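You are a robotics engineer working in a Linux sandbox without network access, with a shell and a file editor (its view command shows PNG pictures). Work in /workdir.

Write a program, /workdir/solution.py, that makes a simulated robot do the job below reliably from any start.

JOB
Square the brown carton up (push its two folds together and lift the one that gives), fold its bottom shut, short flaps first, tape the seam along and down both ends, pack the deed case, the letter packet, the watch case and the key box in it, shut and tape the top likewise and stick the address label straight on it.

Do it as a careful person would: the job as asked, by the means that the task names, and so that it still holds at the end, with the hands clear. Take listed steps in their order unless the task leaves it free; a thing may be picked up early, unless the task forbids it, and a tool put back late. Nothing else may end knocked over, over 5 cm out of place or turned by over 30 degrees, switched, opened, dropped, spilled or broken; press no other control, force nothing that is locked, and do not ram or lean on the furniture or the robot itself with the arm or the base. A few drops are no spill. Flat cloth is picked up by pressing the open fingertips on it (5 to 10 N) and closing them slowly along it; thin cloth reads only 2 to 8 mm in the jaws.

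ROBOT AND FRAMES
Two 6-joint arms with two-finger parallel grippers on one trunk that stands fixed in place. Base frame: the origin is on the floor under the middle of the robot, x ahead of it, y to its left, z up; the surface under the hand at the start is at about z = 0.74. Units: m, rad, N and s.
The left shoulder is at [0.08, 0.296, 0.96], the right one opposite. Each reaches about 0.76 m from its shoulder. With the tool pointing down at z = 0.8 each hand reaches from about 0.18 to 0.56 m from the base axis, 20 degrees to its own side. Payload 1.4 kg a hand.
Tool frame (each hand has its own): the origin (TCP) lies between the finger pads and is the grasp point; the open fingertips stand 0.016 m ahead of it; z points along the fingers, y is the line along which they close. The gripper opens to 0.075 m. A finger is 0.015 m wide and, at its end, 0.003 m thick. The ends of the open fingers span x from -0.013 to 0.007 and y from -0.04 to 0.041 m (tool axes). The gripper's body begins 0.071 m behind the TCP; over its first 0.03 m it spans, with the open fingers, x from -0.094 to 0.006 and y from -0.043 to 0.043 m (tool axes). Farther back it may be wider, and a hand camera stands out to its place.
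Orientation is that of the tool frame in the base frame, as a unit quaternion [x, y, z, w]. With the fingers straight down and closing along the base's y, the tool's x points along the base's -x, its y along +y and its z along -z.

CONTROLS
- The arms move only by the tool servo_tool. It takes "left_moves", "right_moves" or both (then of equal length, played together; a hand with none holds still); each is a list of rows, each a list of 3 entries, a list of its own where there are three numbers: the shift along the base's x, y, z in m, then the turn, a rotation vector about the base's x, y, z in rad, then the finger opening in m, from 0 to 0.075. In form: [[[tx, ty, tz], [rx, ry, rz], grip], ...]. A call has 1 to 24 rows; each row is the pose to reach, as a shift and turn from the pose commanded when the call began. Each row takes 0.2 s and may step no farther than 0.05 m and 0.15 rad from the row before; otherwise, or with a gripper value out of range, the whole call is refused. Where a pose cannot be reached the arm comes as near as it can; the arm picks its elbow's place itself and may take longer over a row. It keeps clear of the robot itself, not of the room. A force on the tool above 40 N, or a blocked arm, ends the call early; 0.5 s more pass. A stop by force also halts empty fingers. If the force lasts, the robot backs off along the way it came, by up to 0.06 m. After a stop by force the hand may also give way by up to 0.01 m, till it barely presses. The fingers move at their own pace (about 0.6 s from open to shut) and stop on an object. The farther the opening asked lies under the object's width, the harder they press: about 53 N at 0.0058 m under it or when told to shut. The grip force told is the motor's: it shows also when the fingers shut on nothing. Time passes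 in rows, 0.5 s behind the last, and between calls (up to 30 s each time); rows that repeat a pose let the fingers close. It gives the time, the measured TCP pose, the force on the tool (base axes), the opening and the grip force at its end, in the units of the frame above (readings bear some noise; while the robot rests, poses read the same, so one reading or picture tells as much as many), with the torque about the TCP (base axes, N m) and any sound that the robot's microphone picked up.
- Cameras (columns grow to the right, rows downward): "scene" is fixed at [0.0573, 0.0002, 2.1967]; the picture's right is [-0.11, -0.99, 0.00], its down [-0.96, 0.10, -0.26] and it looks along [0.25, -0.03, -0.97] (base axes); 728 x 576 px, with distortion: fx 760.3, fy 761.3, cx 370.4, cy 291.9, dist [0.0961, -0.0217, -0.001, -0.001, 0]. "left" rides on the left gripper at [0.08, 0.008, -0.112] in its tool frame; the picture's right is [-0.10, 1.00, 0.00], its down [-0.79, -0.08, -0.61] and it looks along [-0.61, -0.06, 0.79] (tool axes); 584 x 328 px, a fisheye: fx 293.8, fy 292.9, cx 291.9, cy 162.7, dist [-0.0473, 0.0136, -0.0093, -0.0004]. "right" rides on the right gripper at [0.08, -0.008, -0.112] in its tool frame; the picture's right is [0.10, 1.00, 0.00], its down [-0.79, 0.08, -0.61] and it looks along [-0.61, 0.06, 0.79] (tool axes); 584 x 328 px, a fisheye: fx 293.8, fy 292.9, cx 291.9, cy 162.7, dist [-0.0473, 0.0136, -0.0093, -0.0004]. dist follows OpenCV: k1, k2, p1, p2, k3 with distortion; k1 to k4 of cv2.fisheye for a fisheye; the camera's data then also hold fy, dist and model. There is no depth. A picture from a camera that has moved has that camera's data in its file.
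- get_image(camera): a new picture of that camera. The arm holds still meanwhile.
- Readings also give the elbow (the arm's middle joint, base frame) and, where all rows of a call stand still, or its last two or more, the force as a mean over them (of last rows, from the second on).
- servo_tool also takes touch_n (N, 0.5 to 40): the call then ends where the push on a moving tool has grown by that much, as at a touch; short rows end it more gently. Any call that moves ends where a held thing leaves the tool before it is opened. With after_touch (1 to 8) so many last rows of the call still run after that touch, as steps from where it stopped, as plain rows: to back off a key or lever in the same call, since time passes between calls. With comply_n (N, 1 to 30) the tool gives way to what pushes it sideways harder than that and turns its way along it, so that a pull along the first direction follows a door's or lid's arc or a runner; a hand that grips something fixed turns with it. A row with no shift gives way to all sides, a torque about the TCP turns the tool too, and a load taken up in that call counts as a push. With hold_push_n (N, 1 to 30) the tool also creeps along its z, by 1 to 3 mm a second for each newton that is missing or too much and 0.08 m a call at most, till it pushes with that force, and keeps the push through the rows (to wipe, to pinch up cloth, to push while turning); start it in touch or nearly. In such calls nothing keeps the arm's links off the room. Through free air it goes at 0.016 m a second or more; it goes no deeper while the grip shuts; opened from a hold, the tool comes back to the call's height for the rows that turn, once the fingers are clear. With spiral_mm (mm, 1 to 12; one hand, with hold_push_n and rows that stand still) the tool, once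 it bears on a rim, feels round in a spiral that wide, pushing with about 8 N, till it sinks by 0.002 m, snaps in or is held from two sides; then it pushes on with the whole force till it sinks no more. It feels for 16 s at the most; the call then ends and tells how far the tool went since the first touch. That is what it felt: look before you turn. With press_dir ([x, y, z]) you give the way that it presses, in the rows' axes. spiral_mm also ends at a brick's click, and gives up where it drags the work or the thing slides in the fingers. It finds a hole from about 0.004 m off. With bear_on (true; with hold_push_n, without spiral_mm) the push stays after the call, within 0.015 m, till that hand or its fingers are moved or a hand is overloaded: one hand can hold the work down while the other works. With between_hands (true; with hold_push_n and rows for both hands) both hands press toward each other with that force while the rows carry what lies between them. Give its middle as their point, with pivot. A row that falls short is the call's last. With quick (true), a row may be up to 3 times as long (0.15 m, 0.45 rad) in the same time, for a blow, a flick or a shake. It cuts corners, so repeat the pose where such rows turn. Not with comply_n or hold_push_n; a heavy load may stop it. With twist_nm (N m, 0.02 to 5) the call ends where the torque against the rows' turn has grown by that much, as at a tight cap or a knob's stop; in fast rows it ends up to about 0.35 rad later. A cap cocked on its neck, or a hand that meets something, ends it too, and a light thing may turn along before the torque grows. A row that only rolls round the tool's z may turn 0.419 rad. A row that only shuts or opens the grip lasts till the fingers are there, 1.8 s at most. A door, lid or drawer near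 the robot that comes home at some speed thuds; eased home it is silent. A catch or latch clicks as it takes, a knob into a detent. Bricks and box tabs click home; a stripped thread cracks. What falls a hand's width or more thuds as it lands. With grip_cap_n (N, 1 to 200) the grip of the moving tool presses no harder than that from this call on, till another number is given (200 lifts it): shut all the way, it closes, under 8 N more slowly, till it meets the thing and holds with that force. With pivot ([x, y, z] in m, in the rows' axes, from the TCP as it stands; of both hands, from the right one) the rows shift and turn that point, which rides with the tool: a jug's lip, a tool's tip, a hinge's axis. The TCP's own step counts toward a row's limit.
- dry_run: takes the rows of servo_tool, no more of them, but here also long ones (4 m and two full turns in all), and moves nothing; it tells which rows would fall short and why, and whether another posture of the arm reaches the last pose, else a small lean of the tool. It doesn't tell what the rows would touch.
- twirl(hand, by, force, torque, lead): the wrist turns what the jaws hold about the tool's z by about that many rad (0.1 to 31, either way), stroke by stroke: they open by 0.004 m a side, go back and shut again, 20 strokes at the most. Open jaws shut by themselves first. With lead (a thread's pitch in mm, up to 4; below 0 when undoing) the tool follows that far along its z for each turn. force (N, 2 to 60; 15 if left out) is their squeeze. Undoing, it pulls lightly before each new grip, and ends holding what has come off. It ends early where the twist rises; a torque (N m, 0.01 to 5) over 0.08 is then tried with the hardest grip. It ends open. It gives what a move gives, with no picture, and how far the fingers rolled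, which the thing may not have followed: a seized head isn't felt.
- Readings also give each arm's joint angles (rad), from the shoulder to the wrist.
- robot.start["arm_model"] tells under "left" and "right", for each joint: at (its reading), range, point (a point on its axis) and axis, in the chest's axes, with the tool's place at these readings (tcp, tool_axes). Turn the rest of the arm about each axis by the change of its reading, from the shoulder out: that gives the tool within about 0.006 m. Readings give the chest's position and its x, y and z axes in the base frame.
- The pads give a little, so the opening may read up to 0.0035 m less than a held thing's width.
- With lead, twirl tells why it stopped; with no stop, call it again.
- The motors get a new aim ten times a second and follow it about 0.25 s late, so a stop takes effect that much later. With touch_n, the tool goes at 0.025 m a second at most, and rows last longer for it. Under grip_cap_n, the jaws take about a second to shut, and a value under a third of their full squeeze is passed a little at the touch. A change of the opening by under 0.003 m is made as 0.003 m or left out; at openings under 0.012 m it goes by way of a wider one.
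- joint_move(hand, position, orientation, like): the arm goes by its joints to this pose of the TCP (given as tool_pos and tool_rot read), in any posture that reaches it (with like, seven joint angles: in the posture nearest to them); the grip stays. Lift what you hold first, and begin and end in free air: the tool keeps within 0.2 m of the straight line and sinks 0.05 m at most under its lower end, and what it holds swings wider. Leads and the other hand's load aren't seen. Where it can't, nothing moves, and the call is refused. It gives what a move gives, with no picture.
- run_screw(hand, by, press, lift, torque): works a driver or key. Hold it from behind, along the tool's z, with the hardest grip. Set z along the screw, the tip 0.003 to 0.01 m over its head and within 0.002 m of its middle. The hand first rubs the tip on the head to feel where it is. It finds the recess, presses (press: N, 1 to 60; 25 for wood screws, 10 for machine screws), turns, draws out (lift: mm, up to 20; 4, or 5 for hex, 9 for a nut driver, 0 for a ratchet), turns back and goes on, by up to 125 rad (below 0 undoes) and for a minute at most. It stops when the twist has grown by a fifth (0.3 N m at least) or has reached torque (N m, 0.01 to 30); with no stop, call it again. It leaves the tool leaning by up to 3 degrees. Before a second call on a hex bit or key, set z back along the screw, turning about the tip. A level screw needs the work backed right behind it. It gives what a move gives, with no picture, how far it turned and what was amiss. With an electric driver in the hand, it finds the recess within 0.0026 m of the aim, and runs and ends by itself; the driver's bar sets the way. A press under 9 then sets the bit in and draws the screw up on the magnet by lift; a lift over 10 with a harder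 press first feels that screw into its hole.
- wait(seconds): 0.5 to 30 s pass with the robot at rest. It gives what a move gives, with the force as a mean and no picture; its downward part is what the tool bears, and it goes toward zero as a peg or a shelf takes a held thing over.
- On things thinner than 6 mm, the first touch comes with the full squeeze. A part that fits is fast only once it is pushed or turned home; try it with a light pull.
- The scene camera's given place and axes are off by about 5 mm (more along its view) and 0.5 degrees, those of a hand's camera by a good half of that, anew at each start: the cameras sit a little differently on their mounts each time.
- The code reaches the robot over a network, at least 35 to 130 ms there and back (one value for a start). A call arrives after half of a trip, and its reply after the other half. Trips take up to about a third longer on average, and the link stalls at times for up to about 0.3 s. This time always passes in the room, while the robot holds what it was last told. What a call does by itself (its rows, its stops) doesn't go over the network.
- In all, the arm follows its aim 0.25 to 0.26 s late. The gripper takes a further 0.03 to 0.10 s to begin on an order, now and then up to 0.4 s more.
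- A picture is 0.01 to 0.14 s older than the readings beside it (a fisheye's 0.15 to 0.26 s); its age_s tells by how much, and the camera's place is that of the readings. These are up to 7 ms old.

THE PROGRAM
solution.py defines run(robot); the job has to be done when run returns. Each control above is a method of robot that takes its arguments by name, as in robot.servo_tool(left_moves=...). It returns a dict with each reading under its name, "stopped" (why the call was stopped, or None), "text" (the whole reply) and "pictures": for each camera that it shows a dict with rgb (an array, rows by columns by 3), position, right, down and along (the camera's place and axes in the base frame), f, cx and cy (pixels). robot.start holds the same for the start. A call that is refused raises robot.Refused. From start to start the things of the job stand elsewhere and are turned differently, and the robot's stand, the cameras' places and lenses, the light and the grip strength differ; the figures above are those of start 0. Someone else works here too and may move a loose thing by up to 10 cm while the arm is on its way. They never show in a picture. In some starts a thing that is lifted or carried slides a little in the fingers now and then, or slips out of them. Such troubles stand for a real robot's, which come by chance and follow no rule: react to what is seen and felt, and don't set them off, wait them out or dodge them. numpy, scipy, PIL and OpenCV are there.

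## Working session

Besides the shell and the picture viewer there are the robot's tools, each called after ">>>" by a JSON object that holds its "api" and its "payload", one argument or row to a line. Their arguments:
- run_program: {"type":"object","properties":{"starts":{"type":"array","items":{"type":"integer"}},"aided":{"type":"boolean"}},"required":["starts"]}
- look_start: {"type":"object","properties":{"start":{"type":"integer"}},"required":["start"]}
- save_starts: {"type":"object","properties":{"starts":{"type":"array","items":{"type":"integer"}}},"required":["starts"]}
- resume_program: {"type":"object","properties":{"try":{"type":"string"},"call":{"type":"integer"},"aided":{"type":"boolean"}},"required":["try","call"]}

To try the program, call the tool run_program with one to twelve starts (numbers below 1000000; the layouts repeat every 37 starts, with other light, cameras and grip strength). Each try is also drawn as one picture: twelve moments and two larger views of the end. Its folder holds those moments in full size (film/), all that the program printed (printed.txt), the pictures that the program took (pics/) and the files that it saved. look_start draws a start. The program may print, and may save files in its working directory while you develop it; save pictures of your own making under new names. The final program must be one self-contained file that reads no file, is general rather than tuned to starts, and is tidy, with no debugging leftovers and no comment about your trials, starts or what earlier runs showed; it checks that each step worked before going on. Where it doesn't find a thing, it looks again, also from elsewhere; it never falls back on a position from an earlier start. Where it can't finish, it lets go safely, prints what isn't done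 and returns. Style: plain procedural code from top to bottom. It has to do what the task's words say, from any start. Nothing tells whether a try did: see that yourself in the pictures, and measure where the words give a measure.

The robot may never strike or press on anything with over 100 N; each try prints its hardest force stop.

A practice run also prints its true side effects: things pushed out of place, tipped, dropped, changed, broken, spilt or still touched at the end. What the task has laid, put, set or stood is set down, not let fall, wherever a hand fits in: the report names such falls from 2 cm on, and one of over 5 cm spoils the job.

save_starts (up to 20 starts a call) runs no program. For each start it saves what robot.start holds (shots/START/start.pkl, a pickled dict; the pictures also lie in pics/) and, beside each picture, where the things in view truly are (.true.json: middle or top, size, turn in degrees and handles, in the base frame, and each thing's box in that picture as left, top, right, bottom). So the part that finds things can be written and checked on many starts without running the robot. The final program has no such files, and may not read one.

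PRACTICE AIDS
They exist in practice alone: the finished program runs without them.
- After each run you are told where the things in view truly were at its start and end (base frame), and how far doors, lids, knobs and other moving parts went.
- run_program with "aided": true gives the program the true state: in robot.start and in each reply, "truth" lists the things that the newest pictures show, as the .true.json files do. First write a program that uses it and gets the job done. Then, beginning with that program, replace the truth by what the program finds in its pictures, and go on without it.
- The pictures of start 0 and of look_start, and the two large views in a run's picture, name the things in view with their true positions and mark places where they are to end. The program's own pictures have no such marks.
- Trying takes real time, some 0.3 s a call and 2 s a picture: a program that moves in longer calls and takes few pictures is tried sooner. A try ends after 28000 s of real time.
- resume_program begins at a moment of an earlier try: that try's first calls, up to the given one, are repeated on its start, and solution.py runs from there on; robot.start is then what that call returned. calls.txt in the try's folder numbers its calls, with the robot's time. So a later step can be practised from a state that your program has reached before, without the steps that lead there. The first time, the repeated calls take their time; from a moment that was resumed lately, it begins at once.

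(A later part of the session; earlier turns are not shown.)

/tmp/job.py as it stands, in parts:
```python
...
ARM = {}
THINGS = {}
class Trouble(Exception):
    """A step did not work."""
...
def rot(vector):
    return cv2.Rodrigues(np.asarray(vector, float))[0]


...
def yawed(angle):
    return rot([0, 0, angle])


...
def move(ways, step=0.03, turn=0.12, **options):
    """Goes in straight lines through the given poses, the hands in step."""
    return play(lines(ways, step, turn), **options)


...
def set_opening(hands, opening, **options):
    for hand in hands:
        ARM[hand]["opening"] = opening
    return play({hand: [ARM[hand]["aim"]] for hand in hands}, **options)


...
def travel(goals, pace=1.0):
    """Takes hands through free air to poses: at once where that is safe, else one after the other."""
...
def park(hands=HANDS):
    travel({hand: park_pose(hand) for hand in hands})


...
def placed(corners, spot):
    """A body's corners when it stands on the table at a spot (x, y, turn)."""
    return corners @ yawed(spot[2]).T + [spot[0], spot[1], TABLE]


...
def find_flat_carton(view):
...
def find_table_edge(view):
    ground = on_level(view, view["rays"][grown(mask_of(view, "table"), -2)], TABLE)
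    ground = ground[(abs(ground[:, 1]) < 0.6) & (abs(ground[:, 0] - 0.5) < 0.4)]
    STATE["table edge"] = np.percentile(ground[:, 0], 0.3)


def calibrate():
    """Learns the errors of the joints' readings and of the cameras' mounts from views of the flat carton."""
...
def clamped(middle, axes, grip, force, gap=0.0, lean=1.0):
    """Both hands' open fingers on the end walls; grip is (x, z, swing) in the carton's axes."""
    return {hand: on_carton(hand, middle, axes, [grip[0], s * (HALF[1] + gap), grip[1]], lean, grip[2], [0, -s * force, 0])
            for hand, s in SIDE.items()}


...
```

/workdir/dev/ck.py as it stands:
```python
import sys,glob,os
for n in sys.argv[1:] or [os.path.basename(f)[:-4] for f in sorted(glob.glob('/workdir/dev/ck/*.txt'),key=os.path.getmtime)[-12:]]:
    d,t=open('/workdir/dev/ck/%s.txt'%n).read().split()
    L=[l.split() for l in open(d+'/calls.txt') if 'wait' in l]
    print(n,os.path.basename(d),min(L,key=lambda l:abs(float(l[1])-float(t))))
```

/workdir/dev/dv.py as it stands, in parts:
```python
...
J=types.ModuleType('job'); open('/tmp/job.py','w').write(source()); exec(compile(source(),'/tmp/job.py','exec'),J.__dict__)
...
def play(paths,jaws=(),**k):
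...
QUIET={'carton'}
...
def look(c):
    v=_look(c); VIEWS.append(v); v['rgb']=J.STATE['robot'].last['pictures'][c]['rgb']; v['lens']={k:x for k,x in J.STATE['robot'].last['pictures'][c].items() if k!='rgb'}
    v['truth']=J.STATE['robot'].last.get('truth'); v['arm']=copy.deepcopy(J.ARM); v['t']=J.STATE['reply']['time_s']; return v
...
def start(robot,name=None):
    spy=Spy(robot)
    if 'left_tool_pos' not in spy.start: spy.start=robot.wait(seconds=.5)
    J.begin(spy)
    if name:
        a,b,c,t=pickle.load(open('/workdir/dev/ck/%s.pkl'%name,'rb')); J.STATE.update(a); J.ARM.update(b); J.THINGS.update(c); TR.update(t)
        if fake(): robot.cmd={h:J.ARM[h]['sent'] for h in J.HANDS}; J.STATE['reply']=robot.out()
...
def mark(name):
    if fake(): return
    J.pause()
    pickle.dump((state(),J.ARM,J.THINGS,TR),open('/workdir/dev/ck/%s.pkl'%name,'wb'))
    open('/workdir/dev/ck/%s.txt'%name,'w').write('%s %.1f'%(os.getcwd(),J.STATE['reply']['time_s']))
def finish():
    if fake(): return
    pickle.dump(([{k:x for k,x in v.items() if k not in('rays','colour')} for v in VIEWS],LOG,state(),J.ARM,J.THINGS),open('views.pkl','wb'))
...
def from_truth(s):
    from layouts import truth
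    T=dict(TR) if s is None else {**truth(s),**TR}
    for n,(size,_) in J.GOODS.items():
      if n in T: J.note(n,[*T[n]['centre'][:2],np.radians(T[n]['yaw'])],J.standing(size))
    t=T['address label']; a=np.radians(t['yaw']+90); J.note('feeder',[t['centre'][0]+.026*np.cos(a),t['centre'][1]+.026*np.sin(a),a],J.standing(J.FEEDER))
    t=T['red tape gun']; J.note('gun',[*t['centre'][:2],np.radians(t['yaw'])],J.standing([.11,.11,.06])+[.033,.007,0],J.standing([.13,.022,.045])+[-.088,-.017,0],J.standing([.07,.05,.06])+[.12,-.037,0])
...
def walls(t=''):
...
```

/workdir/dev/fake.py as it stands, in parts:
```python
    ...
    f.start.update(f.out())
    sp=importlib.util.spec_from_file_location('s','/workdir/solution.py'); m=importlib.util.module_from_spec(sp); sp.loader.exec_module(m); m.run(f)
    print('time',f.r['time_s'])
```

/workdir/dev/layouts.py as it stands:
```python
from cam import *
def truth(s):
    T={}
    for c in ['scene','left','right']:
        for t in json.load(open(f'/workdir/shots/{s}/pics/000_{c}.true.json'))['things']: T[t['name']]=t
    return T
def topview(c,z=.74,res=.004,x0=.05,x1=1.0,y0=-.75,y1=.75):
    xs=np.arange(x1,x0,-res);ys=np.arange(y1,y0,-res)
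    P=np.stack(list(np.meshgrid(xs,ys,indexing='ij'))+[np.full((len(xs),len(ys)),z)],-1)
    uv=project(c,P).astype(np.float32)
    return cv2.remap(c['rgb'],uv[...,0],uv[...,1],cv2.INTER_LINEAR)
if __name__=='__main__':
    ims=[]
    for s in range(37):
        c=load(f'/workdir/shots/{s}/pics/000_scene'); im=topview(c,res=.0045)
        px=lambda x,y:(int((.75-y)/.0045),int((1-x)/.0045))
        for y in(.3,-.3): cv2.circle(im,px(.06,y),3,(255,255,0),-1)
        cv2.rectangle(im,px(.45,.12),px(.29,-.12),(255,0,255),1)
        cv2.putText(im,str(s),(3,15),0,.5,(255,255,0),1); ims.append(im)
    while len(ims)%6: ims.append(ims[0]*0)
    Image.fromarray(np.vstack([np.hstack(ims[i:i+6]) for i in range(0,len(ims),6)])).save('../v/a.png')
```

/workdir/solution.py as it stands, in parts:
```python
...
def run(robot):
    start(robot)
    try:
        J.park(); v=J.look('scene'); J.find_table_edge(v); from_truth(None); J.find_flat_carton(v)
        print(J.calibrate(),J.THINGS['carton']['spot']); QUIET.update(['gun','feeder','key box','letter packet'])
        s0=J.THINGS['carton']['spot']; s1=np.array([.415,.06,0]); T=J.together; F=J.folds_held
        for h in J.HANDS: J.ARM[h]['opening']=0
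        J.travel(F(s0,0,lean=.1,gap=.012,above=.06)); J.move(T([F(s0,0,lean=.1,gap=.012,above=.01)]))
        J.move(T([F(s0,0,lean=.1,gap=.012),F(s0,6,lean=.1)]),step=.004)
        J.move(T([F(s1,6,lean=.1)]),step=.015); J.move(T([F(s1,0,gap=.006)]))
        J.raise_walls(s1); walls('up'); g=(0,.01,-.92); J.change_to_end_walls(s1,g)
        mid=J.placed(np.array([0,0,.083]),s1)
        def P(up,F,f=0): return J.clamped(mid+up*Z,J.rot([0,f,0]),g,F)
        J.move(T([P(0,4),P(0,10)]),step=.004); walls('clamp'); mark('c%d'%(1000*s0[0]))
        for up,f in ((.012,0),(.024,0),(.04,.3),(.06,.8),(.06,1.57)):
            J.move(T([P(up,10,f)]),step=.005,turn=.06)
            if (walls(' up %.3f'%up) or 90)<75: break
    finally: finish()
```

>>> {"api": "run_program", "payload": {
  "starts": [25,19,35],
  "aided": true
}}

```text
start 25: the program crashed; ended at 4 s after 2 calls; force stops 0; side effects: none; picture: runs/041_start25/film.png
truly, at the start (base frame, m): brown carton middle [0.491, 0.038, 0.742], turned -88.0 degrees; deed case middle [0.61, -0.494, 0.758], turned 108.0 degrees; brown carton inside top [0.446, 0.036, 0.823], turned -88.0 degrees; letter packet middle [0.445, 0.342, 0.752], turned 67.0 degrees; watch case middle [0.652, 0.45, 0.756], turned 148.0 degrees; key box middle [0.713, -0.055, 0.753], turned -74.0 degrees; address label middle [0.656, 0.273, 0.815], turned -100.0 degrees; brown carton back bottom flap middle [0.405, -0.125, 0.751], turned to 0.0 degrees (shut 90.0, open 0.0); brown carton front bottom flap middle [0.399, 0.035, 0.742], turned to 0.0 degrees (shut 90.0, open 0.0); brown carton left bottom flap middle [0.402, 0.075, 0.748], turned to 0.0 degrees (shut 90.0, open 0.0); brown carton back wall middle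 [0.496, -0.122, 0.751], turned to 178.0 degrees (shut 90.0, open 0.0); brown carton left wall middle [0.489, 0.078, 0.748], turned to 2.0 degrees (shut 90.0, open 0.0); brown carton back top flap middle [0.587, -0.119, 0.751], turned to 0.0 degrees (shut 90.0, open 0.0); brown carton front top flap middle [0.582, 0.041, 0.742], turned to 0.0 degrees (shut 90.0, open 0.0); brown carton left top flap middle [0.577, 0.081, 0.748], turned to 0.0 degrees (shut 90.0, open 0.0)
truly, at the end (base frame, m): brown carton middle [0.491, 0.038, 0.742], turned -88.0 degrees; deed case middle [0.61, -0.494, 0.758], turned 108.0 degrees; brown carton inside top [0.446, 0.036, 0.823], turned -88.0 degrees; letter packet middle [0.445, 0.342, 0.752], turned 67.0 degrees; watch case middle [0.652, 0.45, 0.756], turned 148.0 degrees; key box middle [0.713, -0.055, 0.753], turned -74.0 degrees; address label middle [0.656, 0.273, 0.815], turned -100.0 degrees
truly, parts that move: brown carton back bottom flap turns from 90 (shut) to 0 (open) degrees: 0 at the start, 0 to 0 on the way, 0 at the end; brown carton front bottom flap turns from 90 (shut) to 0 (open) degrees: 0 at the start, 0 to 0 on the way, 0 at the end; brown carton left bottom flap turns from 90 (shut) to 0 (open) degrees: 0 at the start, 0 to 0 on the way, 0 at the end; brown carton back wall turns from 90 (shut) to 0 (open) degrees: 178 at the start, 178 to 178 on the way, 178 at the end; brown carton left wall turns from 90 (shut) to 0 (open) degrees: 2 at the start, 2 to 2 on the way, 2 at the end; brown carton back top flap turns from 90 (shut) to 0 (open) degrees: 0 at the start, 0 to 0 on the way, 0 at the end; brown carton front top flap turns from 90 (shut) to 0 (open) degrees: 0 at the start, 0 to 0 on the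 way, 0 at the end; brown carton left top flap turns from 90 (shut) to 0 (open) degrees: 0 at the start, 0 to 0 on the way, 0 at the end
Traceback (most recent call last):
  File "solution.py", line 6, in run
    J.park(); v=J.look('scene'); J.find_table_edge(v); from_truth(None); J.find_flat_carton(v)
                                                       ~~~~~~~~~~^^^^^^
  File "/workdir/dev/dv.py", line 96, in from_truth
    t=T['red tape gun']; J.note('gun',[*t['centre'][:2],np.radians(t['yaw'])],J.standing([.11,.11,.06])+[.033,.007,0],J.standing([.13,.022,.045])+[-.088,-.017,0],J.standing([.07,.05,.06])+[.12,-.037,0])
      ~^^^^^^^^^^^^^^^^
KeyError: 'red tape gun'

start 19: the program crashed; ended at 4 s after 2 calls; force stops 0; side effects: none; picture: runs/041_start19/film.png
truly, at the start (base frame, m): brown carton middle [0.45, 0.122, 0.742], turned -94.0 degrees; deed case middle [0.489, -0.445, 0.758], turned 113.0 degrees; brown carton inside top [0.405, 0.125, 0.823], turned -94.0 degrees; letter packet middle [0.308, 0.481, 0.752], turned 110.0 degrees; watch case middle [0.425, 0.538, 0.756], turned -101.0 degrees; key box middle [0.429, 0.348, 0.753], turned 77.0 degrees; address label middle [0.54, 0.38, 0.815], turned -90.0 degrees; brown carton back bottom flap middle [0.348, -0.031, 0.751], turned to 0.0 degrees (shut 90.0, open 0.0); brown carton front bottom flap middle [0.359, 0.128, 0.742], turned to 0.0 degrees (shut 90.0, open 0.0); brown carton back wall middle [0.439, -0.037, 0.751], turned to 178.0 degrees (shut 90.0, open 0.0); brown carton left bottom flap middle [0.365, 0.168, 0.748], turned to 0.0 degrees (shut 90.0, open 0.0); brown carton left wall middle [0.453, 0.162, 0.748], turned to 2.0 degrees (shut 90.0,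 open 0.0); label feeder middle [0.566, 0.38, 0.777], turned -90.0 degrees; brown carton back top flap middle [0.53, -0.043, 0.751], turned to 0.0 degrees (shut 90.0, open 0.0); brown carton left top flap middle [0.54, 0.157, 0.748], turned to 0.0 degrees (shut 90.0, open 0.0); brown carton front top flap middle [0.541, 0.116, 0.742], turned to 0.0 degrees (shut 90.0, open 0.0)
truly, at the end (base frame, m): brown carton middle [0.45, 0.122, 0.742], turned -94.0 degrees; deed case middle [0.489, -0.445, 0.758], turned 113.0 degrees; brown carton inside top [0.405, 0.125, 0.823], turned -94.0 degrees; letter packet middle [0.308, 0.481, 0.752], turned 110.0 degrees; watch case middle [0.425, 0.538, 0.756], turned -101.0 degrees; key box middle [0.429, 0.348, 0.753], turned 77.0 degrees; address label middle [0.54, 0.38, 0.815], turned -90.0 degrees
truly, parts that move: brown carton back bottom flap turns from 90 (shut) to 0 (open) degrees: 0 at the start, 0 to 0 on the way, 0 at the end; brown carton front bottom flap turns from 90 (shut) to 0 (open) degrees: 0 at the start, 0 to 0 on the way, 0 at the end; brown carton back wall turns from 90 (shut) to 0 (open) degrees: 178 at the start, 178 to 178 on the way, 178 at the end; brown carton left bottom flap turns from 90 (shut) to 0 (open) degrees: 0 at the start, 0 to 0 on the way, 0 at the end; brown carton left wall turns from 90 (shut) to 0 (open) degrees: 2 at the start, 2 to 2 on the way, 2 at the end; brown carton back top flap turns from 90 (shut) to 0 (open) degrees: 0 at the start, 0 to 0 on the way, 0 at the end; brown carton left top flap turns from 90 (shut) to 0 (open) degrees: 0 at the start, 0 to 0 on the way, 0 at the end; brown carton front top flap turns from 90 (shut) to 0 (open) degrees: 0 at the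 start, 0 to 0 on the way, 0 at the end
Traceback (most recent call last):
  File "solution.py", line 6, in run
    J.park(); v=J.look('scene'); J.find_table_edge(v); from_truth(None); J.find_flat_carton(v)
                                                       ~~~~~~~~~~^^^^^^
  File "/workdir/dev/dv.py", line 96, in from_truth
    t=T['red tape gun']; J.note('gun',[*t['centre'][:2],np.radians(t['yaw'])],J.standing([.11,.11,.06])+[.033,.007,0],J.standing([.13,.022,.045])+[-.088,-.017,0],J.standing([.07,.05,.06])+[.12,-.037,0])
      ~^^^^^^^^^^^^^^^^
KeyError: 'red tape gun'

start 35: the program crashed; ended at 94 s after 60 calls; force stops 4, the hardest at 51 N; side effects: none; picture: runs/041_start35/film.png
truly, at the start (base frame, m): deed case middle [0.458, -0.566, 0.758], turned 143.0 degrees; brown carton inside top [0.38, -0.01, 0.823], turned -90.0 degrees; letter packet middle [0.309, 0.277, 0.752], turned -116.0 degrees; watch case middle [0.428, 0.403, 0.756], turned -21.0 degrees; key box middle [0.417, 0.224, 0.753], turned -23.0 degrees; address label middle [0.54, 0.23, 0.815], turned -90.0 degrees; brown carton left bottom flap middle [0.338, 0.03, 0.748], turned to 0.0 degrees (shut 90.0, open 0.0); red tape gun middle [0.454, -0.398, 0.769], turned 5.0 degrees; brown carton front bottom flap middle [0.334, -0.01, 0.742], turned to 0.0 degrees (shut 90.0, open 0.0); brown carton left wall middle [0.425, 0.03, 0.748], turned to 2.0 degrees (shut 90.0, open 0.0); brown carton right bottom flap middle [0.338, -0.21, 0.745], turned to -0.0 degrees (shut 90.0, open 0.0); brown carton left top flap middle [0.512, 0.03, 0.748], turned to 0.0 degrees (shut 90.0, open 0.0); label feeder middle [0.566, 0.23, 0.777], turned -90.0 degrees;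 brown carton back bottom flap middle [0.334, -0.17, 0.751], turned to 0.0 degrees (shut 90.0, open 0.0); brown carton front top flap middle [0.516, -0.01, 0.742], turned to 0.0 degrees (shut 90.0, open 0.0); brown carton back wall middle [0.425, -0.17, 0.751], turned to 178.0 degrees (shut 90.0, open 0.0)
truly, at the end (base frame, m): brown carton middle [0.428, 0.056, 0.742], turned -88.0 degrees; deed case middle [0.458, -0.566, 0.758], turned 143.0 degrees; brown carton inside top [0.383, 0.055, 0.823], turned -88.0 degrees; letter packet middle [0.309, 0.277, 0.752], turned -116.0 degrees; watch case middle [0.428, 0.403, 0.756], turned -21.0 degrees; key box middle [0.417, 0.224, 0.753], turned -23.0 degrees; address label middle [0.545, 0.259, 0.815], turned -101.0 degrees; brown carton right wall middle [0.434, -0.144, 0.745], turned to 2.0 degrees (shut 90.0, open 0.0); brown carton back wall middle [0.433, -0.104, 0.751], turned to 178.0 degrees (shut 90.0, open 0.0); brown carton left wall middle [0.426, 0.096, 0.748], turned to 2.0 degrees (shut 90.0, open 0.0); brown carton right bottom flap middle [0.347, -0.147, 0.745], turned to 0.5 degrees (shut 90.0, open 0.0); brown carton back bottom flap middle [0.342, -0.107, 0.751], turned to -0.2 degrees (shut 90.0, open 0.0); brown carton back top flap middle [0.524, -0.101, 0.751], turned to 0.0 degrees (shut 90.0, open 0.0); label feeder middle [0.57, 0.255, 0.777], turned -101.0 degrees; brown carton left top flap middle [0.514, 0.099, 0.748], turned to 0.2 degrees (shut 90.0, open 0.0); brown carton left bottom flap middle [0.339, 0.093, 0.748], turned to 0.0 degrees (shut 90.0, open 0.0)
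truly, parts that move: brown carton left bottom flap turns from 90 (shut) to 0 (open) degrees: 0 at the start, 0 to 0 on the way, 0 at the end; brown carton front bottom flap turns from 90 (shut) to 0 (open) degrees: 0 at the start, 0 to 0.3 on the way, 0.3 at the end; brown carton left wall turns from 90 (shut) to 0 (open) degrees: 2 at the start, 2 to 10.2 on the way, 2 at the end; brown carton right bottom flap turns from 90 (shut) to 0 (open) degrees: -0 at the start, -0 to 0.5 on the way, 0.5 at the end; brown carton left top flap turns from 90 (shut) to 0 (open) degrees: 0 at the start, 0 to 0.2 on the way, 0.2 at the end; brown carton back bottom flap turns from 90 (shut) to 0 (open) degrees: 0 at the start, -0.2 to 0 on the way, -0.2 at the end; brown carton front top flap turns from 90 (shut) to 0 (open) degrees: 0 at the start, 0 to 0.1 on the way, 0.1 at the end; brown carton back wall turns from 90 (shut) to 0 (open) degrees: 178 at the start, 169.8 to 178 on the way, 178 at the end
True [ 0.41  -0.019 -0.022]
   STOP t84 stopped in row 7 (left hand): the force on the tool passed its limit at 40 N (the readings are from after the 
   STOP t85 stopped in row 3 (left hand): the force on the tool passed its limit at 43 N (the readings are from after the 
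   STOP t87 stopped in row 4 (left hand): the force on the tool passed its limit at 50 N (the readings are from after the 
   STOP t88 stopped in row 3 (left hand): the force on the tool passed its limit at 51 N (the readings are from after the 
up t88 [-5.8, 1.1, 11.4] [0.9, -0.1, -0.2] a [2.0] l[0.426, 0.096, 0.748] b[0.433, -0.104, 0.751]
Traceback (most recent call last):
  File "solution.py", line 13, in run
    J.raise_walls(s1); walls('up'); g=(0,.01,-.92); J.change_to_end_walls(s1,g)
                                                    ~~~~~~~~~~~~~~~~~~~~~^^^^^^
  File "/tmp/job.py", line 743, in change_to_end_walls
    play({"right": [(corner - turn @ (upper + (TIP - EDGE) * share), turn, start[2])
                                                                           ~~~~~^^^
IndexError: tuple index out of range
```

```bash
cd /workdir && python - <<'E'
s=open('/workdir/dev/dv.py').read()
s=s.replace("    t=T['red tape gun']; J.note","    if 'red tape gun' not in T: return\n    t=T['red tape gun']; J.note")
open('/workdir/dev/dv.py','w').write(s)
s=open('/workdir/solution.py').read()
s=s.replace("QUIET.update(['gun','feeder','key box','letter packet'])","QUIET.update(['gun'])")
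open('/workdir/solution.py','w').write(s)
E
```

```text
(no output)
```

>>> {"api": "run_program", "payload": {
  "starts": [19],
  "aided": true
}}

```text
start 19: the program ran to its end; ended at 109 s after 69 calls; force stops 0; side effects: cp carton right is still touched; cp carton left is still touched; picture: runs/042_start19/film.png
truly, at the start (base frame, m): brown carton middle [0.45, 0.122, 0.742], turned -94.0 degrees; deed case middle [0.489, -0.445, 0.758], turned 113.0 degrees; brown carton inside top [0.405, 0.125, 0.823], turned -94.0 degrees; letter packet middle [0.308, 0.481, 0.752], turned 110.0 degrees; watch case middle [0.425, 0.538, 0.756], turned -101.0 degrees; key box middle [0.429, 0.348, 0.753], turned 77.0 degrees; address label middle [0.54, 0.38, 0.815], turned -90.0 degrees; brown carton back bottom flap middle [0.348, -0.031, 0.751], turned to 0.0 degrees (shut 90.0, open 0.0); brown carton front bottom flap middle [0.359, 0.128, 0.742], turned to 0.0 degrees (shut 90.0, open 0.0); brown carton back wall middle [0.439, -0.037, 0.751], turned to 178.0 degrees (shut 90.0, open 0.0); brown carton left bottom flap middle [0.365, 0.168, 0.748], turned to 0.0 degrees (shut 90.0, open 0.0); brown carton left wall middle [0.453, 0.162, 0.748], turned to 2.0 degrees (shut 90.0, open 0.0); label feeder middle [0.566, 0.38, 0.777], turned -90.0 degrees; brown carton back top flap middle [0.53, -0.043, 0.751], turned to 0.0 degrees (shut 90.0, open 0.0); brown carton left top flap middle [0.54, 0.157, 0.748], turned to 0.0 degrees (shut 90.0, open 0.0); brown carton front top flap middle [0.541, 0.116, 0.742], turned to 0.0 degrees (shut 90.0, open 0.0)
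truly, at the end (base frame, m): brown carton middle [0.425, 0.102, 0.773], turned -80.0 degrees; deed case middle [0.489, -0.445, 0.758], turned 113.0 degrees; brown carton inside top [0.377, 0.116, 0.852], turned -80.0 degrees; letter packet middle [0.308, 0.481, 0.752], turned 110.0 degrees; watch case middle [0.425, 0.538, 0.756], turned -101.0 degrees; key box middle [0.416, 0.326, 0.753], turned 74.0 degrees; address label middle [0.54, 0.38, 0.815], turned -90.0 degrees; brown carton left wall middle [0.411, 0.184, 0.816], turned to 48.6 degrees (shut 90.0, open 0.0); brown carton right wall middle [0.451, -0.048, 0.878], turned to 48.6 degrees (shut 90.0, open 0.0); brown carton right bottom flap middle [0.364, -0.062, 0.878], turned to -0.0 degrees (shut 90.0, open 0.0); brown carton left bottom flap middle [0.325, 0.169, 0.816], turned to 0.0 degrees (shut 90.0, open 0.0); brown carton left top flap middle [0.497, 0.199, 0.816], turned to 0.0 degrees (shut 90.0, open 0.0); brown carton back wall middle [0.437, 0.034, 0.921], turned to 131.4 degrees (shut 90.0, open 0.0); brown carton right top flap middle [0.537, -0.033, 0.878], turned to -0.0 degrees (shut 90.0, open 0.0); brown carton back bottom flap middle [0.347, 0.019, 0.921], turned to 0.0 degrees (shut 90.0, open 0.0); brown carton front bottom flap middle [0.335, 0.087, 0.773], turned to 0.2 degrees (shut 90.0, open 0.0)
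truly, parts that move: brown carton back bottom flap turns from 90 (shut) to 0 (open) degrees: 0 at the start, 0 to 0 on the way, 0 at the end; brown carton front bottom flap turns from 90 (shut) to 0 (open) degrees: 0 at the start, 0 to 0.2 on the way, 0.2 at the end; brown carton back wall turns from 90 (shut) to 0 (open) degrees: 178 at the start, 87.5 to 178 on the way, 131.4 at the end; brown carton left bottom flap turns from 90 (shut) to 0 (open) degrees: 0 at the start, 0 to 0 on the way, 0 at the end; brown carton left wall turns from 90 (shut) to 0 (open) degrees: 2 at the start, 2 to 92.5 on the way, 48.6 at the end; brown carton back top flap turns from 90 (shut) to 0 (open) degrees: 0 at the start, 0 to 0 on the way, 0 at the end; brown carton left top flap turns from 90 (shut) to 0 (open) degrees: 0 at the start, 0 to 0 on the way, 0 at the end; brown carton front top flap turns from 90 (shut) to 0 (open) degrees: 0 at the start, 0 to 0 on the way, 0 at the end
True [ 0.443  0.119 -0.073]
up t91 [1.9, 4.9, 3.6] [0.0, -1.8, 5.3] a [92.5] l[0.423, 0.192, 0.827] r[0.425, -0.052, 0.824]
   WARN {('l', 'key box'): (-0.006, 11, 12)}
   WARN {('l', 'key box'): (-0.013, 0, 1)}
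   WARN {('l', 'key box'): (-0.008, 0, 3)}
   WARN {('l', 'key box'): (-0.006, 0, 6)}
   WARN {('l', 'key box'): (-0.006, 0, 12), ('r', 'ik'): (-0.023, 6, 12)}
   WARN {('l', 'key box'): (-0.002, 0, 7)}
clamp t106 [-0.2, 0.6, -1.3] [0.2, -0.8, 0.2] a [49.2] l[0.413, 0.179, 0.816] r[0.454, -0.053, 0.876]
 up 0.012 t109 [0.7, 0.4, -1.5] [0.7, -2.3, -1.4] a [48.6] l[0.411, 0.184, 0.816] r[0.451, -0.048, 0.878]
```

View /workdir/runs/042_start19/film.png

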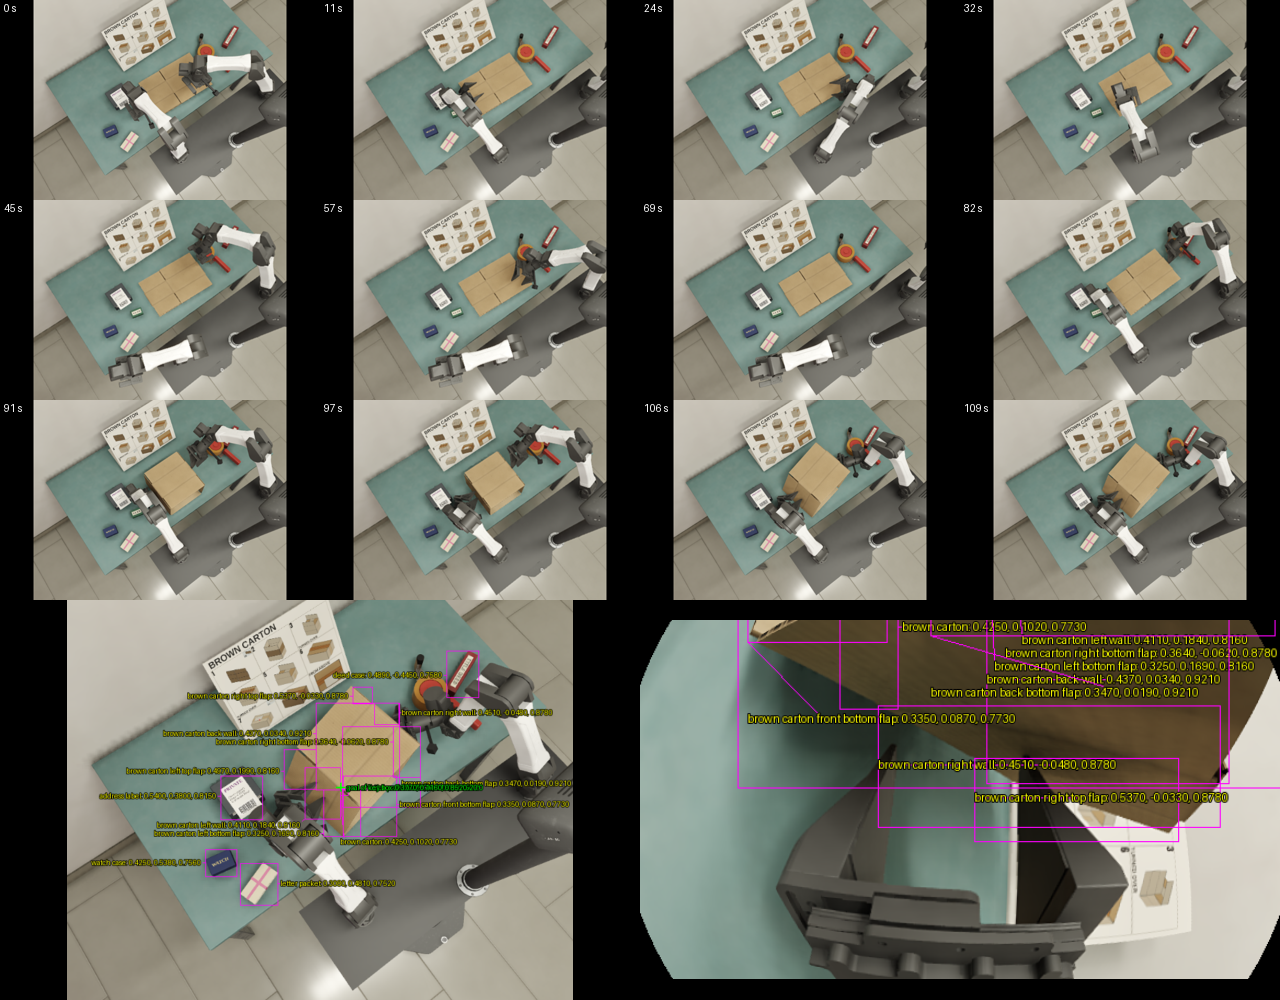

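```bash
cd /workdir && grep -n "" runs/042_start19/calls.txt | sed -n 44,60p; cat > solution.py <<'E'
import sys; sys.path.insert(0,'/workdir/dev')
from dv import *
def run(robot):
    start(robot)
    try:
        J.park(); v=J.look('scene'); J.find_table_edge(v); from_truth(None); J.find_flat_carton(v)
        print(J.calibrate(),J.THINGS['carton']['spot']); QUIET.update(['gun']); mark('cal%d'%(1000*J.THINGS['carton']['spot'][0]))
        s0=J.THINGS['carton']['spot']; s1=np.array([.41,.045,0]); T=J.together; F=J.folds_held
        for h in J.HANDS: J.ARM[h]['opening']=0
        J.travel(F(s0,0,lean=.1,gap=.012,above=.06)); J.move(T([F(s0,0,lean=.1,gap=.012,above=.01)]))
        J.move(T([F(s0,0,lean=.1,gap=.012),F(s0,6,lean=.1)]),step=.004)
        J.move(T([F(s1,6,lean=.1)]),step=.015); J.move(T([F(s1,0,gap=.006)]))
        J.play(T([F(s1,f) for f in np.linspace(2,16,6)]+[F(s1,16,a) for a in np.linspace(.035,.2,5)]))
        J.play(T([F(s1,np.interp(a,[.2,.6,1.57],[14,6,6]),a) for a in np.linspace(.2,np.pi/2,16)])); walls('up'); mark('sq19')
        mid=J.placed(np.array([0,0,.083]),s1); A=J.yawed(s1[2]); g=(0,.025,-1.13)
        C=lambda f,gap=0,g=g:J.clamped(mid,A,g,f,gap)
        J.move({'left':[F(s1,0,1.57,gap=.02,above=.002)['left'],F(s1,0,1.57,gap=.025,above=.05)['left'],C(0,.02)['left']]}); J.set_opening(['left'],.06)
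        J.move({'left':[C(0,.001)['left']]},step=.01)
        J.move({'right':[C(1.5,0,(0,.055,-1.13))['right']]},step=.015,turn=.08)
        J.ARM['right']['opening']=.06; J.move({'right':[C(1.5)['right']]},step=.008)
        J.move(T([C(1.5),C(4),C(8),C(12)]),step=.006); walls('clamp'); mark('clamp19')
        P=lambda f,up,F=12:J.clamped(np.array([.41,.045-.03*f/1.57,.74+.131*np.sin(f)+.083*np.cos(f)+up]),J.rot([0,f,0]),g,F)
        for a,b in ((0,.3),(.3,.8),(.8,np.pi/2)):
            J.move(T([P(f,.015) for f in np.linspace(a,b,5)]),step=.015,turn=.08)
            if (walls(b) or 90)<75: return
        J.move(T([P(np.pi/2,0)]),step=.004); walls('down'); mark('stood19')
    finally: finish()
E
```

```text
44:44 64.2 s servo_tool
45:45 65.3 s wait
46:46 65.4 s get_image
47:47 68.6 s servo_tool
48:48 68.7 s get_image
49:49 75.9 s servo_tool
50:50 76.9 s servo_tool
51:51 78.8 s servo_tool
52:52 80.4 s servo_tool
53:53 82.2 s servo_tool
54:54 85.0 s servo_tool
55:55 87.0 s servo_tool
56:56 88.5 s servo_tool
57:57 91.1 s servo_tool
58:58 91.2 s get_image
59:59 94.2 s servo_tool
60:60 95.4 s servo_tool
```

>>> {"api": "run_program", "payload": {
  "starts": [19],
  "aided": true
}}

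```text
start 19: the program ran to its end; ended at 105 s after 68 calls; force stops 0; side effects: none; picture: runs/043_start19/film.png
truly, at the start (base frame, m): brown carton middle [0.45, 0.122, 0.742], turned -94.0 degrees; deed case middle [0.489, -0.445, 0.758], turned 113.0 degrees; brown carton inside top [0.405, 0.125, 0.823], turned -94.0 degrees; letter packet middle [0.308, 0.481, 0.752], turned 110.0 degrees; watch case middle [0.425, 0.538, 0.756], turned -101.0 degrees; key box middle [0.429, 0.348, 0.753], turned 77.0 degrees; address label middle [0.54, 0.38, 0.815], turned -90.0 degrees; brown carton back bottom flap middle [0.348, -0.031, 0.751], turned to 0.0 degrees (shut 90.0, open 0.0); brown carton front bottom flap middle [0.359, 0.128, 0.742], turned to 0.0 degrees (shut 90.0, open 0.0); brown carton back wall middle [0.439, -0.037, 0.751], turned to 178.0 degrees (shut 90.0, open 0.0); brown carton left bottom flap middle [0.365, 0.168, 0.748], turned to 0.0 degrees (shut 90.0, open 0.0); brown carton left wall middle [0.453, 0.162, 0.748], turned to 2.0 degrees (shut 90.0, open 0.0); label feeder middle [0.566, 0.38, 0.777], turned -90.0 degrees; brown carton back top flap middle [0.53, -0.043, 0.751], turned to 0.0 degrees (shut 90.0, open 0.0); brown carton left top flap middle [0.54, 0.157, 0.748], turned to 0.0 degrees (shut 90.0, open 0.0); brown carton front top flap middle [0.541, 0.116, 0.742], turned to 0.0 degrees (shut 90.0, open 0.0)
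truly, at the end (base frame, m): brown carton middle [0.42, 0.032, 0.742], turned -89.0 degrees; deed case middle [0.49, -0.46, 0.758], turned 114.0 degrees; brown carton inside top [0.375, 0.031, 0.823], turned -89.0 degrees; letter packet middle [0.308, 0.481, 0.752], turned 110.0 degrees; watch case middle [0.425, 0.538, 0.756], turned -101.0 degrees; key box middle [0.429, 0.348, 0.753], turned 77.0 degrees; address label middle [0.54, 0.38, 0.815], turned -90.0 degrees; brown carton back wall middle [0.422, -0.128, 0.751], turned to 178.0 degrees (shut 90.0, open 0.0); brown carton back bottom flap middle [0.331, -0.129, 0.751], turned to 0.1 degrees (shut 90.0, open 0.0); brown carton back top flap middle [0.514, -0.126, 0.751], turned to 0.1 degrees (shut 90.0, open 0.0); brown carton left wall middle [0.419, 0.072, 0.748], turned to 2.0 degrees (shut 90.0, open 0.0); brown carton left bottom flap middle [0.332, 0.071, 0.748], turned to 0.1 degrees (shut 90.0, open 0.0); brown carton left top flap middle [0.507, 0.074, 0.748], turned to 0.1 degrees (shut 90.0, open 0.0); brown carton front bottom flap middle [0.329, 0.031, 0.742], turned to 0.0 degrees (shut 90.0, open 0.0); brown carton front top flap middle [0.511, 0.033, 0.742], turned to 0.0 degrees (shut 90.0, open 0.0); red tape gun middle [0.455, -0.341, 0.769], turned 11.0 degrees
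truly, parts that move: brown carton back bottom flap turns from 90 (shut) to 0 (open) degrees: 0 at the start, 0 to 0.1 on the way, 0.1 at the end; brown carton front bottom flap turns from 90 (shut) to 0 (open) degrees: 0 at the start, 0 to 0 on the way, 0 at the end; brown carton back wall turns from 90 (shut) to 0 (open) degrees: 178 at the start, 178 to 178 on the way, 178 at the end; brown carton left bottom flap turns from 90 (shut) to 0 (open) degrees: 0 at the start, 0 to 0.1 on the way, 0.1 at the end; brown carton left wall turns from 90 (shut) to 0 (open) degrees: 2 at the start, 2 to 2 on the way, 2 at the end; brown carton back top flap turns from 90 (shut) to 0 (open) degrees: 0 at the start, 0 to 0.1 on the way, 0.1 at the end; brown carton left top flap turns from 90 (shut) to 0 (open) degrees: 0 at the start, 0 to 0.1 on the way, 0.1 at the end; brown carton front top flap turns from 90 (shut) to 0 (open) degrees: 0 at the start, 0 to 0 on the way, 0 at the end
True [ 0.444  0.119 -0.069]
up t89 [-0.9, 0.0, 0.0] [-1.6, -0.2, 0.6] a [2.0] l[0.419, 0.072, 0.748] r[0.423, -0.168, 0.745]
clamp t102 [-0.2, -0.4, 0.2] [-0.3, 0.6, 0.4] a [2.0] l[0.419, 0.072, 0.748] r[0.423, -0.168, 0.745]
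0.3 t105 [-0.1, -0.4, -1.3] [0.2, -0.2, -1.7] a [2.0] l[0.419, 0.072, 0.748] r[0.423, -0.168, 0.745]
```

```bash
cd /workdir && python dev/ck.py | tail -5; python - <<'E'
s=open('/workdir/solution.py').read()
a=s.index("        J.park()"); b=s.index("        s0=")
s=s[:a]+"        QUIET.update(['gun'])\n"+s[b:]
import glob,os
n=os.path.basename(sorted(glob.glob('/workdir/dev/ck/cal44*.txt'))[0])[:-4]
s=s.replace("start(robot)","start(robot,'%s')"%n).replace("[.41,.045,0]","[.415,.075,0]").replace("[.41,.045-.03*f/1.57","[.415,.075-.05*f/1.57")
open('/workdir/solution.py','w').write(s)
E
```

```text
clamp 038_start4 ['75', '110.2', 's', 'wait']
c443 042_start19 ['67', '107.5', 's', 'wait']
cal443 043_start19 ['49', '73.0', 's', 'wait']
sq19 043_start19 ['58', '90.6', 's', 'wait']
clamp19 043_start19 ['66', '102.9', 's', 'wait']
```

>>> {"api": "resume_program", "payload": {
  "try": "043_start19",
  "call": 49,
  "aided": true
}}

```text
start 19: the program ran to its end; ended at 105 s after 19 calls; force stops 0; side effects: cp carton right is still touched; cp carton left is still touched; picture: runs/044_start19/film.png
truly, at the start (base frame, m): brown carton middle [0.45, 0.122, 0.742], turned -94.0 degrees; deed case middle [0.489, -0.445, 0.758], turned 113.0 degrees; brown carton inside top [0.405, 0.125, 0.823], turned -94.0 degrees; letter packet middle [0.308, 0.481, 0.752], turned 110.0 degrees; watch case middle [0.425, 0.538, 0.756], turned -101.0 degrees; key box middle [0.429, 0.348, 0.753], turned 77.0 degrees; address label middle [0.54, 0.38, 0.815], turned -90.0 degrees; brown carton back bottom flap middle [0.348, -0.031, 0.751], turned to 0.0 degrees (shut 90.0, open 0.0); brown carton front bottom flap middle [0.359, 0.128, 0.742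], turned to 0.0 degrees (shut 90.0, open 0.0); brown carton back wall middle [0.439, -0.037, 0.751], turned to 178.0 degrees (shut 90.0, open 0.0); brown carton left bottom flap middle [0.365, 0.168, 0.748], turned to 0.0 degrees (shut 90.0, open 0.0); brown carton left wall middle [0.453, 0.162, 0.748], turned to 2.0 degrees (shut 90.0, open 0.0); label feeder middle [0.566, 0.38, 0.777], turned -90.0 degrees; brown carton back top flap middle [0.53, -0.043, 0.751], turned to 0.0 degrees (shut 90.0, open 0.0); brown carton left top flap middle [0.54, 0.157, 0.748], turned to 0.0 degrees (shut 90.0, open 0.0); brown carton front top flap middle [0.541, 0.116, 0.742], turned to 0.0 degrees (shut 90.0, open 0.0)
truly, at the end (base frame, m): brown carton middle [0.41, 0.113, 0.775], turned -80.0 degrees; deed case middle [0.489, -0.445, 0.758], turned 113.0 degrees; brown carton inside top [0.362, 0.128, 0.853], turned -80.0 degrees; letter packet middle [0.308, 0.481, 0.752], turned 110.0 degrees; watch case middle [0.425, 0.538, 0.756], turned -101.0 degrees; key box middle [0.429, 0.348, 0.753], turned 77.0 degrees; address label middle [0.54, 0.38, 0.815], turned -90.0 degrees; brown carton right wall middle [0.433, -0.029, 0.884], turned to 54.4 degrees (shut 90.0, open 0.0); brown carton right bottom flap middle [0.347, -0.043, 0.884], turned to -0.0 degrees (shut 90.0, open 0.0); brown carton left wall middle [0.395, 0.202, 0.82], turned to 54.4 degrees (shut 90.0, open 0.0); brown carton left top flap middle [0.481, 0.217, 0.82], turned to 0.0 degrees (shut 90.0, open 0.0); brown carton right top flap middle [0.52, -0.014, 0.884], turned to -0.0 degrees (shut 90.0, open 0.0); brown carton back wall middle [0.418, 0.061, 0.929], turned to 125.6 degrees (shut 90.0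, open 0.0); brown carton left bottom flap middle [0.308, 0.188, 0.82], turned to 0.0 degrees (shut 90.0, open 0.0); brown carton back bottom flap middle [0.328, 0.046, 0.929], turned to 0.1 degrees (shut 90.0, open 0.0); brown carton back top flap middle [0.508, 0.076, 0.929], turned to 0.1 degrees (shut 90.0, open 0.0)
truly, parts that move: brown carton back bottom flap turns from 90 (shut) to 0 (open) degrees: 0 at the start, 0 to 0.1 on the way, 0.1 at the end; brown carton front bottom flap turns from 90 (shut) to 0 (open) degrees: 0 at the start, 0 to 0 on the way, 0 at the end; brown carton back wall turns from 90 (shut) to 0 (open) degrees: 178 at the start, 86.9 to 178 on the way, 125.6 at the end; brown carton left bottom flap turns from 90 (shut) to 0 (open) degrees: 0 at the start, 0 to 0 on the way, 0 at the end; brown carton left wall turns from 90 (shut) to 0 (open) degrees: 2 at the start, 2 to 93.1 on the way, 54.4 at the end; brown carton back top flap turns from 90 (shut) to 0 (open) degrees: 0 at the start, 0 to 0.1 on the way, 0.1 at the end; brown carton left top flap turns from 90 (shut) to 0 (open) degrees: 0 at the start, 0 to 0 on the way, 0 at the end; brown carton front top flap turns from 90 (shut) to 0 (open) degrees: 0 at the start, 0 to 0 on the way, 0 at the end
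up t89 [1.9, 4.7, 3.8] [0.5, -3.2, 8.1] a [93.1] l[0.423, 0.207, 0.827] r[0.425, -0.037, 0.824]
clamp t102 [-0.1, 14.4, 0.4] [-0.1, -14.1, 3.7] a [89.4] l[0.428, 0.202, 0.824] r[0.427, -0.042, 0.824]
0.3 t105 [-0.7, -0.4, 0.5] [-0.1, -0.7, -1.1] a [54.5] l[0.394, 0.202, 0.82] r[0.431, -0.029, 0.885]
```

```bash
cd /workdir && python dev/ck.py clamp19; cat > solution.py <<'E'
import sys; sys.path.insert(0,'/workdir/dev')
from dv import *
def run(robot):
    start(robot,'clamp19')
    try:
        QUIET.update(['gun']); T=J.together; g=(0,.025,-1.13)
        def P(x,y,f,up,lean=1.0,F=12): return J.clamped(np.array([x,y,.74+.131*np.sin(f)+.083*np.cos(f)+up]),J.rot([0,f,0]),g,F,lean=lean)
        def go(tag,*p):
            J.move(T(list(p)),step=.008,turn=.06)
            if (walls(tag) or 90)<75: raise J.Trouble(tag)
        go('lift',P(.415,.075,0,.025))
        go('back',P(.39,.075,0,.025))
        go('mid',P(.43,.0,0,.025))
        go('lean',P(.43,.0,0,.025,1.33))
        for a,b in ((0,.3),(.3,.8),(.8,np.pi/2)):
            go(b,*[P(.43,0,f,.02,1.33) for f in np.linspace(a,b,5)])
        go('down',P(.43,0,np.pi/2,0,1.33)); mark('stood19')
    except J.Trouble as e: print(e)
    finally: finish()
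E
python dev/fake.py 19
```

```text
clamp19 044_start19 ['66', '103.0', 's', 'wait']
   WARN {('l', 'feeder'): (-0.004, 16, 17)}
   WARN {('l', 'feeder'): (-0.023, 2, 3)}
time 18.2
```

```bash
cd /workdir && sed -i 's/P(.43,0,f,.02,1.33)/P(.43-.03*f\/1.57,-.02*f\/1.57,f,.02,1.33)/; s/P(.43,0,np.pi\/2,0,1.33)/P(.40,-.02,np.pi\/2,0,1.33)/' solution.py && python dev/fake.py 19
```

```text
time 18.2
```

>>> {"api": "resume_program", "payload": {
  "try": "044_start19",
  "call": 66,
  "aided": true
}}

```text
start 19: the program ran to its end; ended at 123 s after 17 calls; force stops 0; side effects: cp carton right is still touched; cp carton left is still touched; cp gun is still touched; picture: runs/045_start19/film.png
truly, at the start (base frame, m): brown carton middle [0.45, 0.122, 0.742], turned -94.0 degrees; deed case middle [0.489, -0.445, 0.758], turned 113.0 degrees; brown carton inside top [0.405, 0.125, 0.823], turned -94.0 degrees; letter packet middle [0.308, 0.481, 0.752], turned 110.0 degrees; watch case middle [0.425, 0.538, 0.756], turned -101.0 degrees; key box middle [0.429, 0.348, 0.753], turned 77.0 degrees; address label middle [0.54, 0.38, 0.815], turned -90.0 degrees; brown carton back bottom flap middle [0.348, -0.031, 0.751], turned to 0.0 degrees (shut 90.0, open 0.0); brown carton front bottom flap middle [0.359, 0.128, 0.742], turned to 0.0 degrees (shut 90.0, open 0.0); brown carton back wall middle [0.439, -0.037, 0.751], turned to 178.0 degrees (shut 90.0, open 0.0); brown carton left bottom flap middle [0.365, 0.168, 0.748], turned to 0.0 degrees (shut 90.0, open 0.0); brown carton left wall middle [0.453, 0.162, 0.748], turned to 2.0 degrees (shut 90.0, open 0.0); label feeder middle [0.566, 0.38, 0.777], turned -90.0 degrees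; brown carton back top flap middle [0.53, -0.043, 0.751], turned to 0.0 degrees (shut 90.0, open 0.0); brown carton left top flap middle [0.54, 0.157, 0.748], turned to 0.0 degrees (shut 90.0, open 0.0); brown carton front top flap middle [0.541, 0.116, 0.742], turned to 0.0 degrees (shut 90.0, open 0.0)
truly, at the end (base frame, m): brown carton middle [0.323, -0.018, 0.876], turned -90.0 degrees; deed case middle [0.489, -0.445, 0.758], turned 113.0 degrees; brown carton inside top [0.405, -0.017, 0.92], turned -90.0 degrees; letter packet middle [0.308, 0.481, 0.752], turned 110.0 degrees; watch case middle [0.425, 0.538, 0.756], turned -101.0 degrees; key box middle [0.429, 0.348, 0.753], turned 77.0 degrees; address label middle [0.54, 0.38, 0.815], turned -90.0 degrees; brown carton left wall middle [0.405, 0.106, 0.872], turned to 91.5 degrees (shut 90.0, open 0.0); brown carton right wall middle [0.404, -0.138, 0.878], turned to 91.5 degrees (shut 90.0, open 0.0); brown carton left bottom flap middle [0.406, 0.108, 0.96], turned to 0.0 degrees (shut 90.0, open 0.0); brown carton right top flap middle [0.403, -0.14, 0.791], turned to -0.0 degrees (shut 90.0, open 0.0); brown carton left top flap middle [0.404, 0.104, 0.785], turned to 0.0 degrees (shut 90.0, open 0.0); brown carton right bottom flap middle [0.405, -0.136, 0.965], turned to -0.0 degrees (shut 90.0, open 0.0); brown carton back wall middle [0.486, -0.014, 0.874], turned to 88.5 degrees (shut 90.0, open 0.0); brown carton back bottom flap middle [0.487, -0.012, 0.965], turned to 0.0 degrees (shut 90.0, open 0.0); brown carton back top flap middle [0.485, -0.016, 0.783], turned to 0.3 degrees (shut 90.0, open 0.0)
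truly, parts that move: brown carton back bottom flap turns from 90 (shut) to 0 (open) degrees: 0 at the start, 0 to 0 on the way, 0 at the end; brown carton front bottom flap turns from 90 (shut) to 0 (open) degrees: 0 at the start, 0 to 0 on the way, 0 at the end; brown carton back wall turns from 90 (shut) to 0 (open) degrees: 178 at the start, 86.9 to 178 on the way, 88.5 at the end; brown carton left bottom flap turns from 90 (shut) to 0 (open) degrees: 0 at the start, 0 to 0 on the way, 0 at the end; brown carton left wall turns from 90 (shut) to 0 (open) degrees: 2 at the start, 2 to 93.1 on the way, 91.5 at the end; brown carton back top flap turns from 90 (shut) to 0 (open) degrees: 0 at the start, 0 to 0.3 on the way, 0.3 at the end; brown carton left top flap turns from 90 (shut) to 0 (open) degrees: 0 at the start, 0 to 0 on the way, 0 at the end; brown carton front top flap turns from 90 (shut) to 0 (open) degrees: 0 at the start, 0 to 0.3 on the way, 0.3 at the end
lift t104 [0.3, 12.1, -2.3] [0.9, -13.3, 0.0] a [92.0] l[0.424, 0.2, 0.847] r[0.425, -0.043, 0.839]
back t106 [0.6, 12.0, -1.5] [2.1, -13.0, -1.2] a [92.3] l[0.4, 0.199, 0.846] r[0.402, -0.044, 0.836]
mid t109 [-0.8, 14.3, 0.1] [0.5, -13.3, -0.6] a [91.8] l[0.44, 0.126, 0.847] r[0.443, -0.118, 0.839]
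lean t111 [-1.4, 14.5, -0.8] [-0.2, -14.9, 0.8] a [92.2] l[0.441, 0.126, 0.849] r[0.444, -0.117, 0.84]
0.3 t113 [-1.2, 13.2, -1.4] [0.4, -13.6, -0.9] a [92.3] l[0.433, 0.123, 0.877] r[0.434, -0.121, 0.868]
0.8 t117 [-0.8, 14.7, -1.5] [0.3, -15.1, -0.6] a [91.8] l[0.423, 0.116, 0.908] r[0.42, -0.127, 0.905]
1.5707963267948966 t121 [-0.1, 15.3, -0.7] [-1.2, -14.4, -1.0] a [91.2] l[0.405, 0.106, 0.887] r[0.403, -0.137, 0.888]
   NOTE t122 the right forearm leant on something, up to 15 N
down t122 [-1.4, 11.3, 1.8] [-0.2, -11.3, 1.9] a [91.5] l[0.405, 0.106, 0.872] r[0.404, -0.138, 0.878]
```

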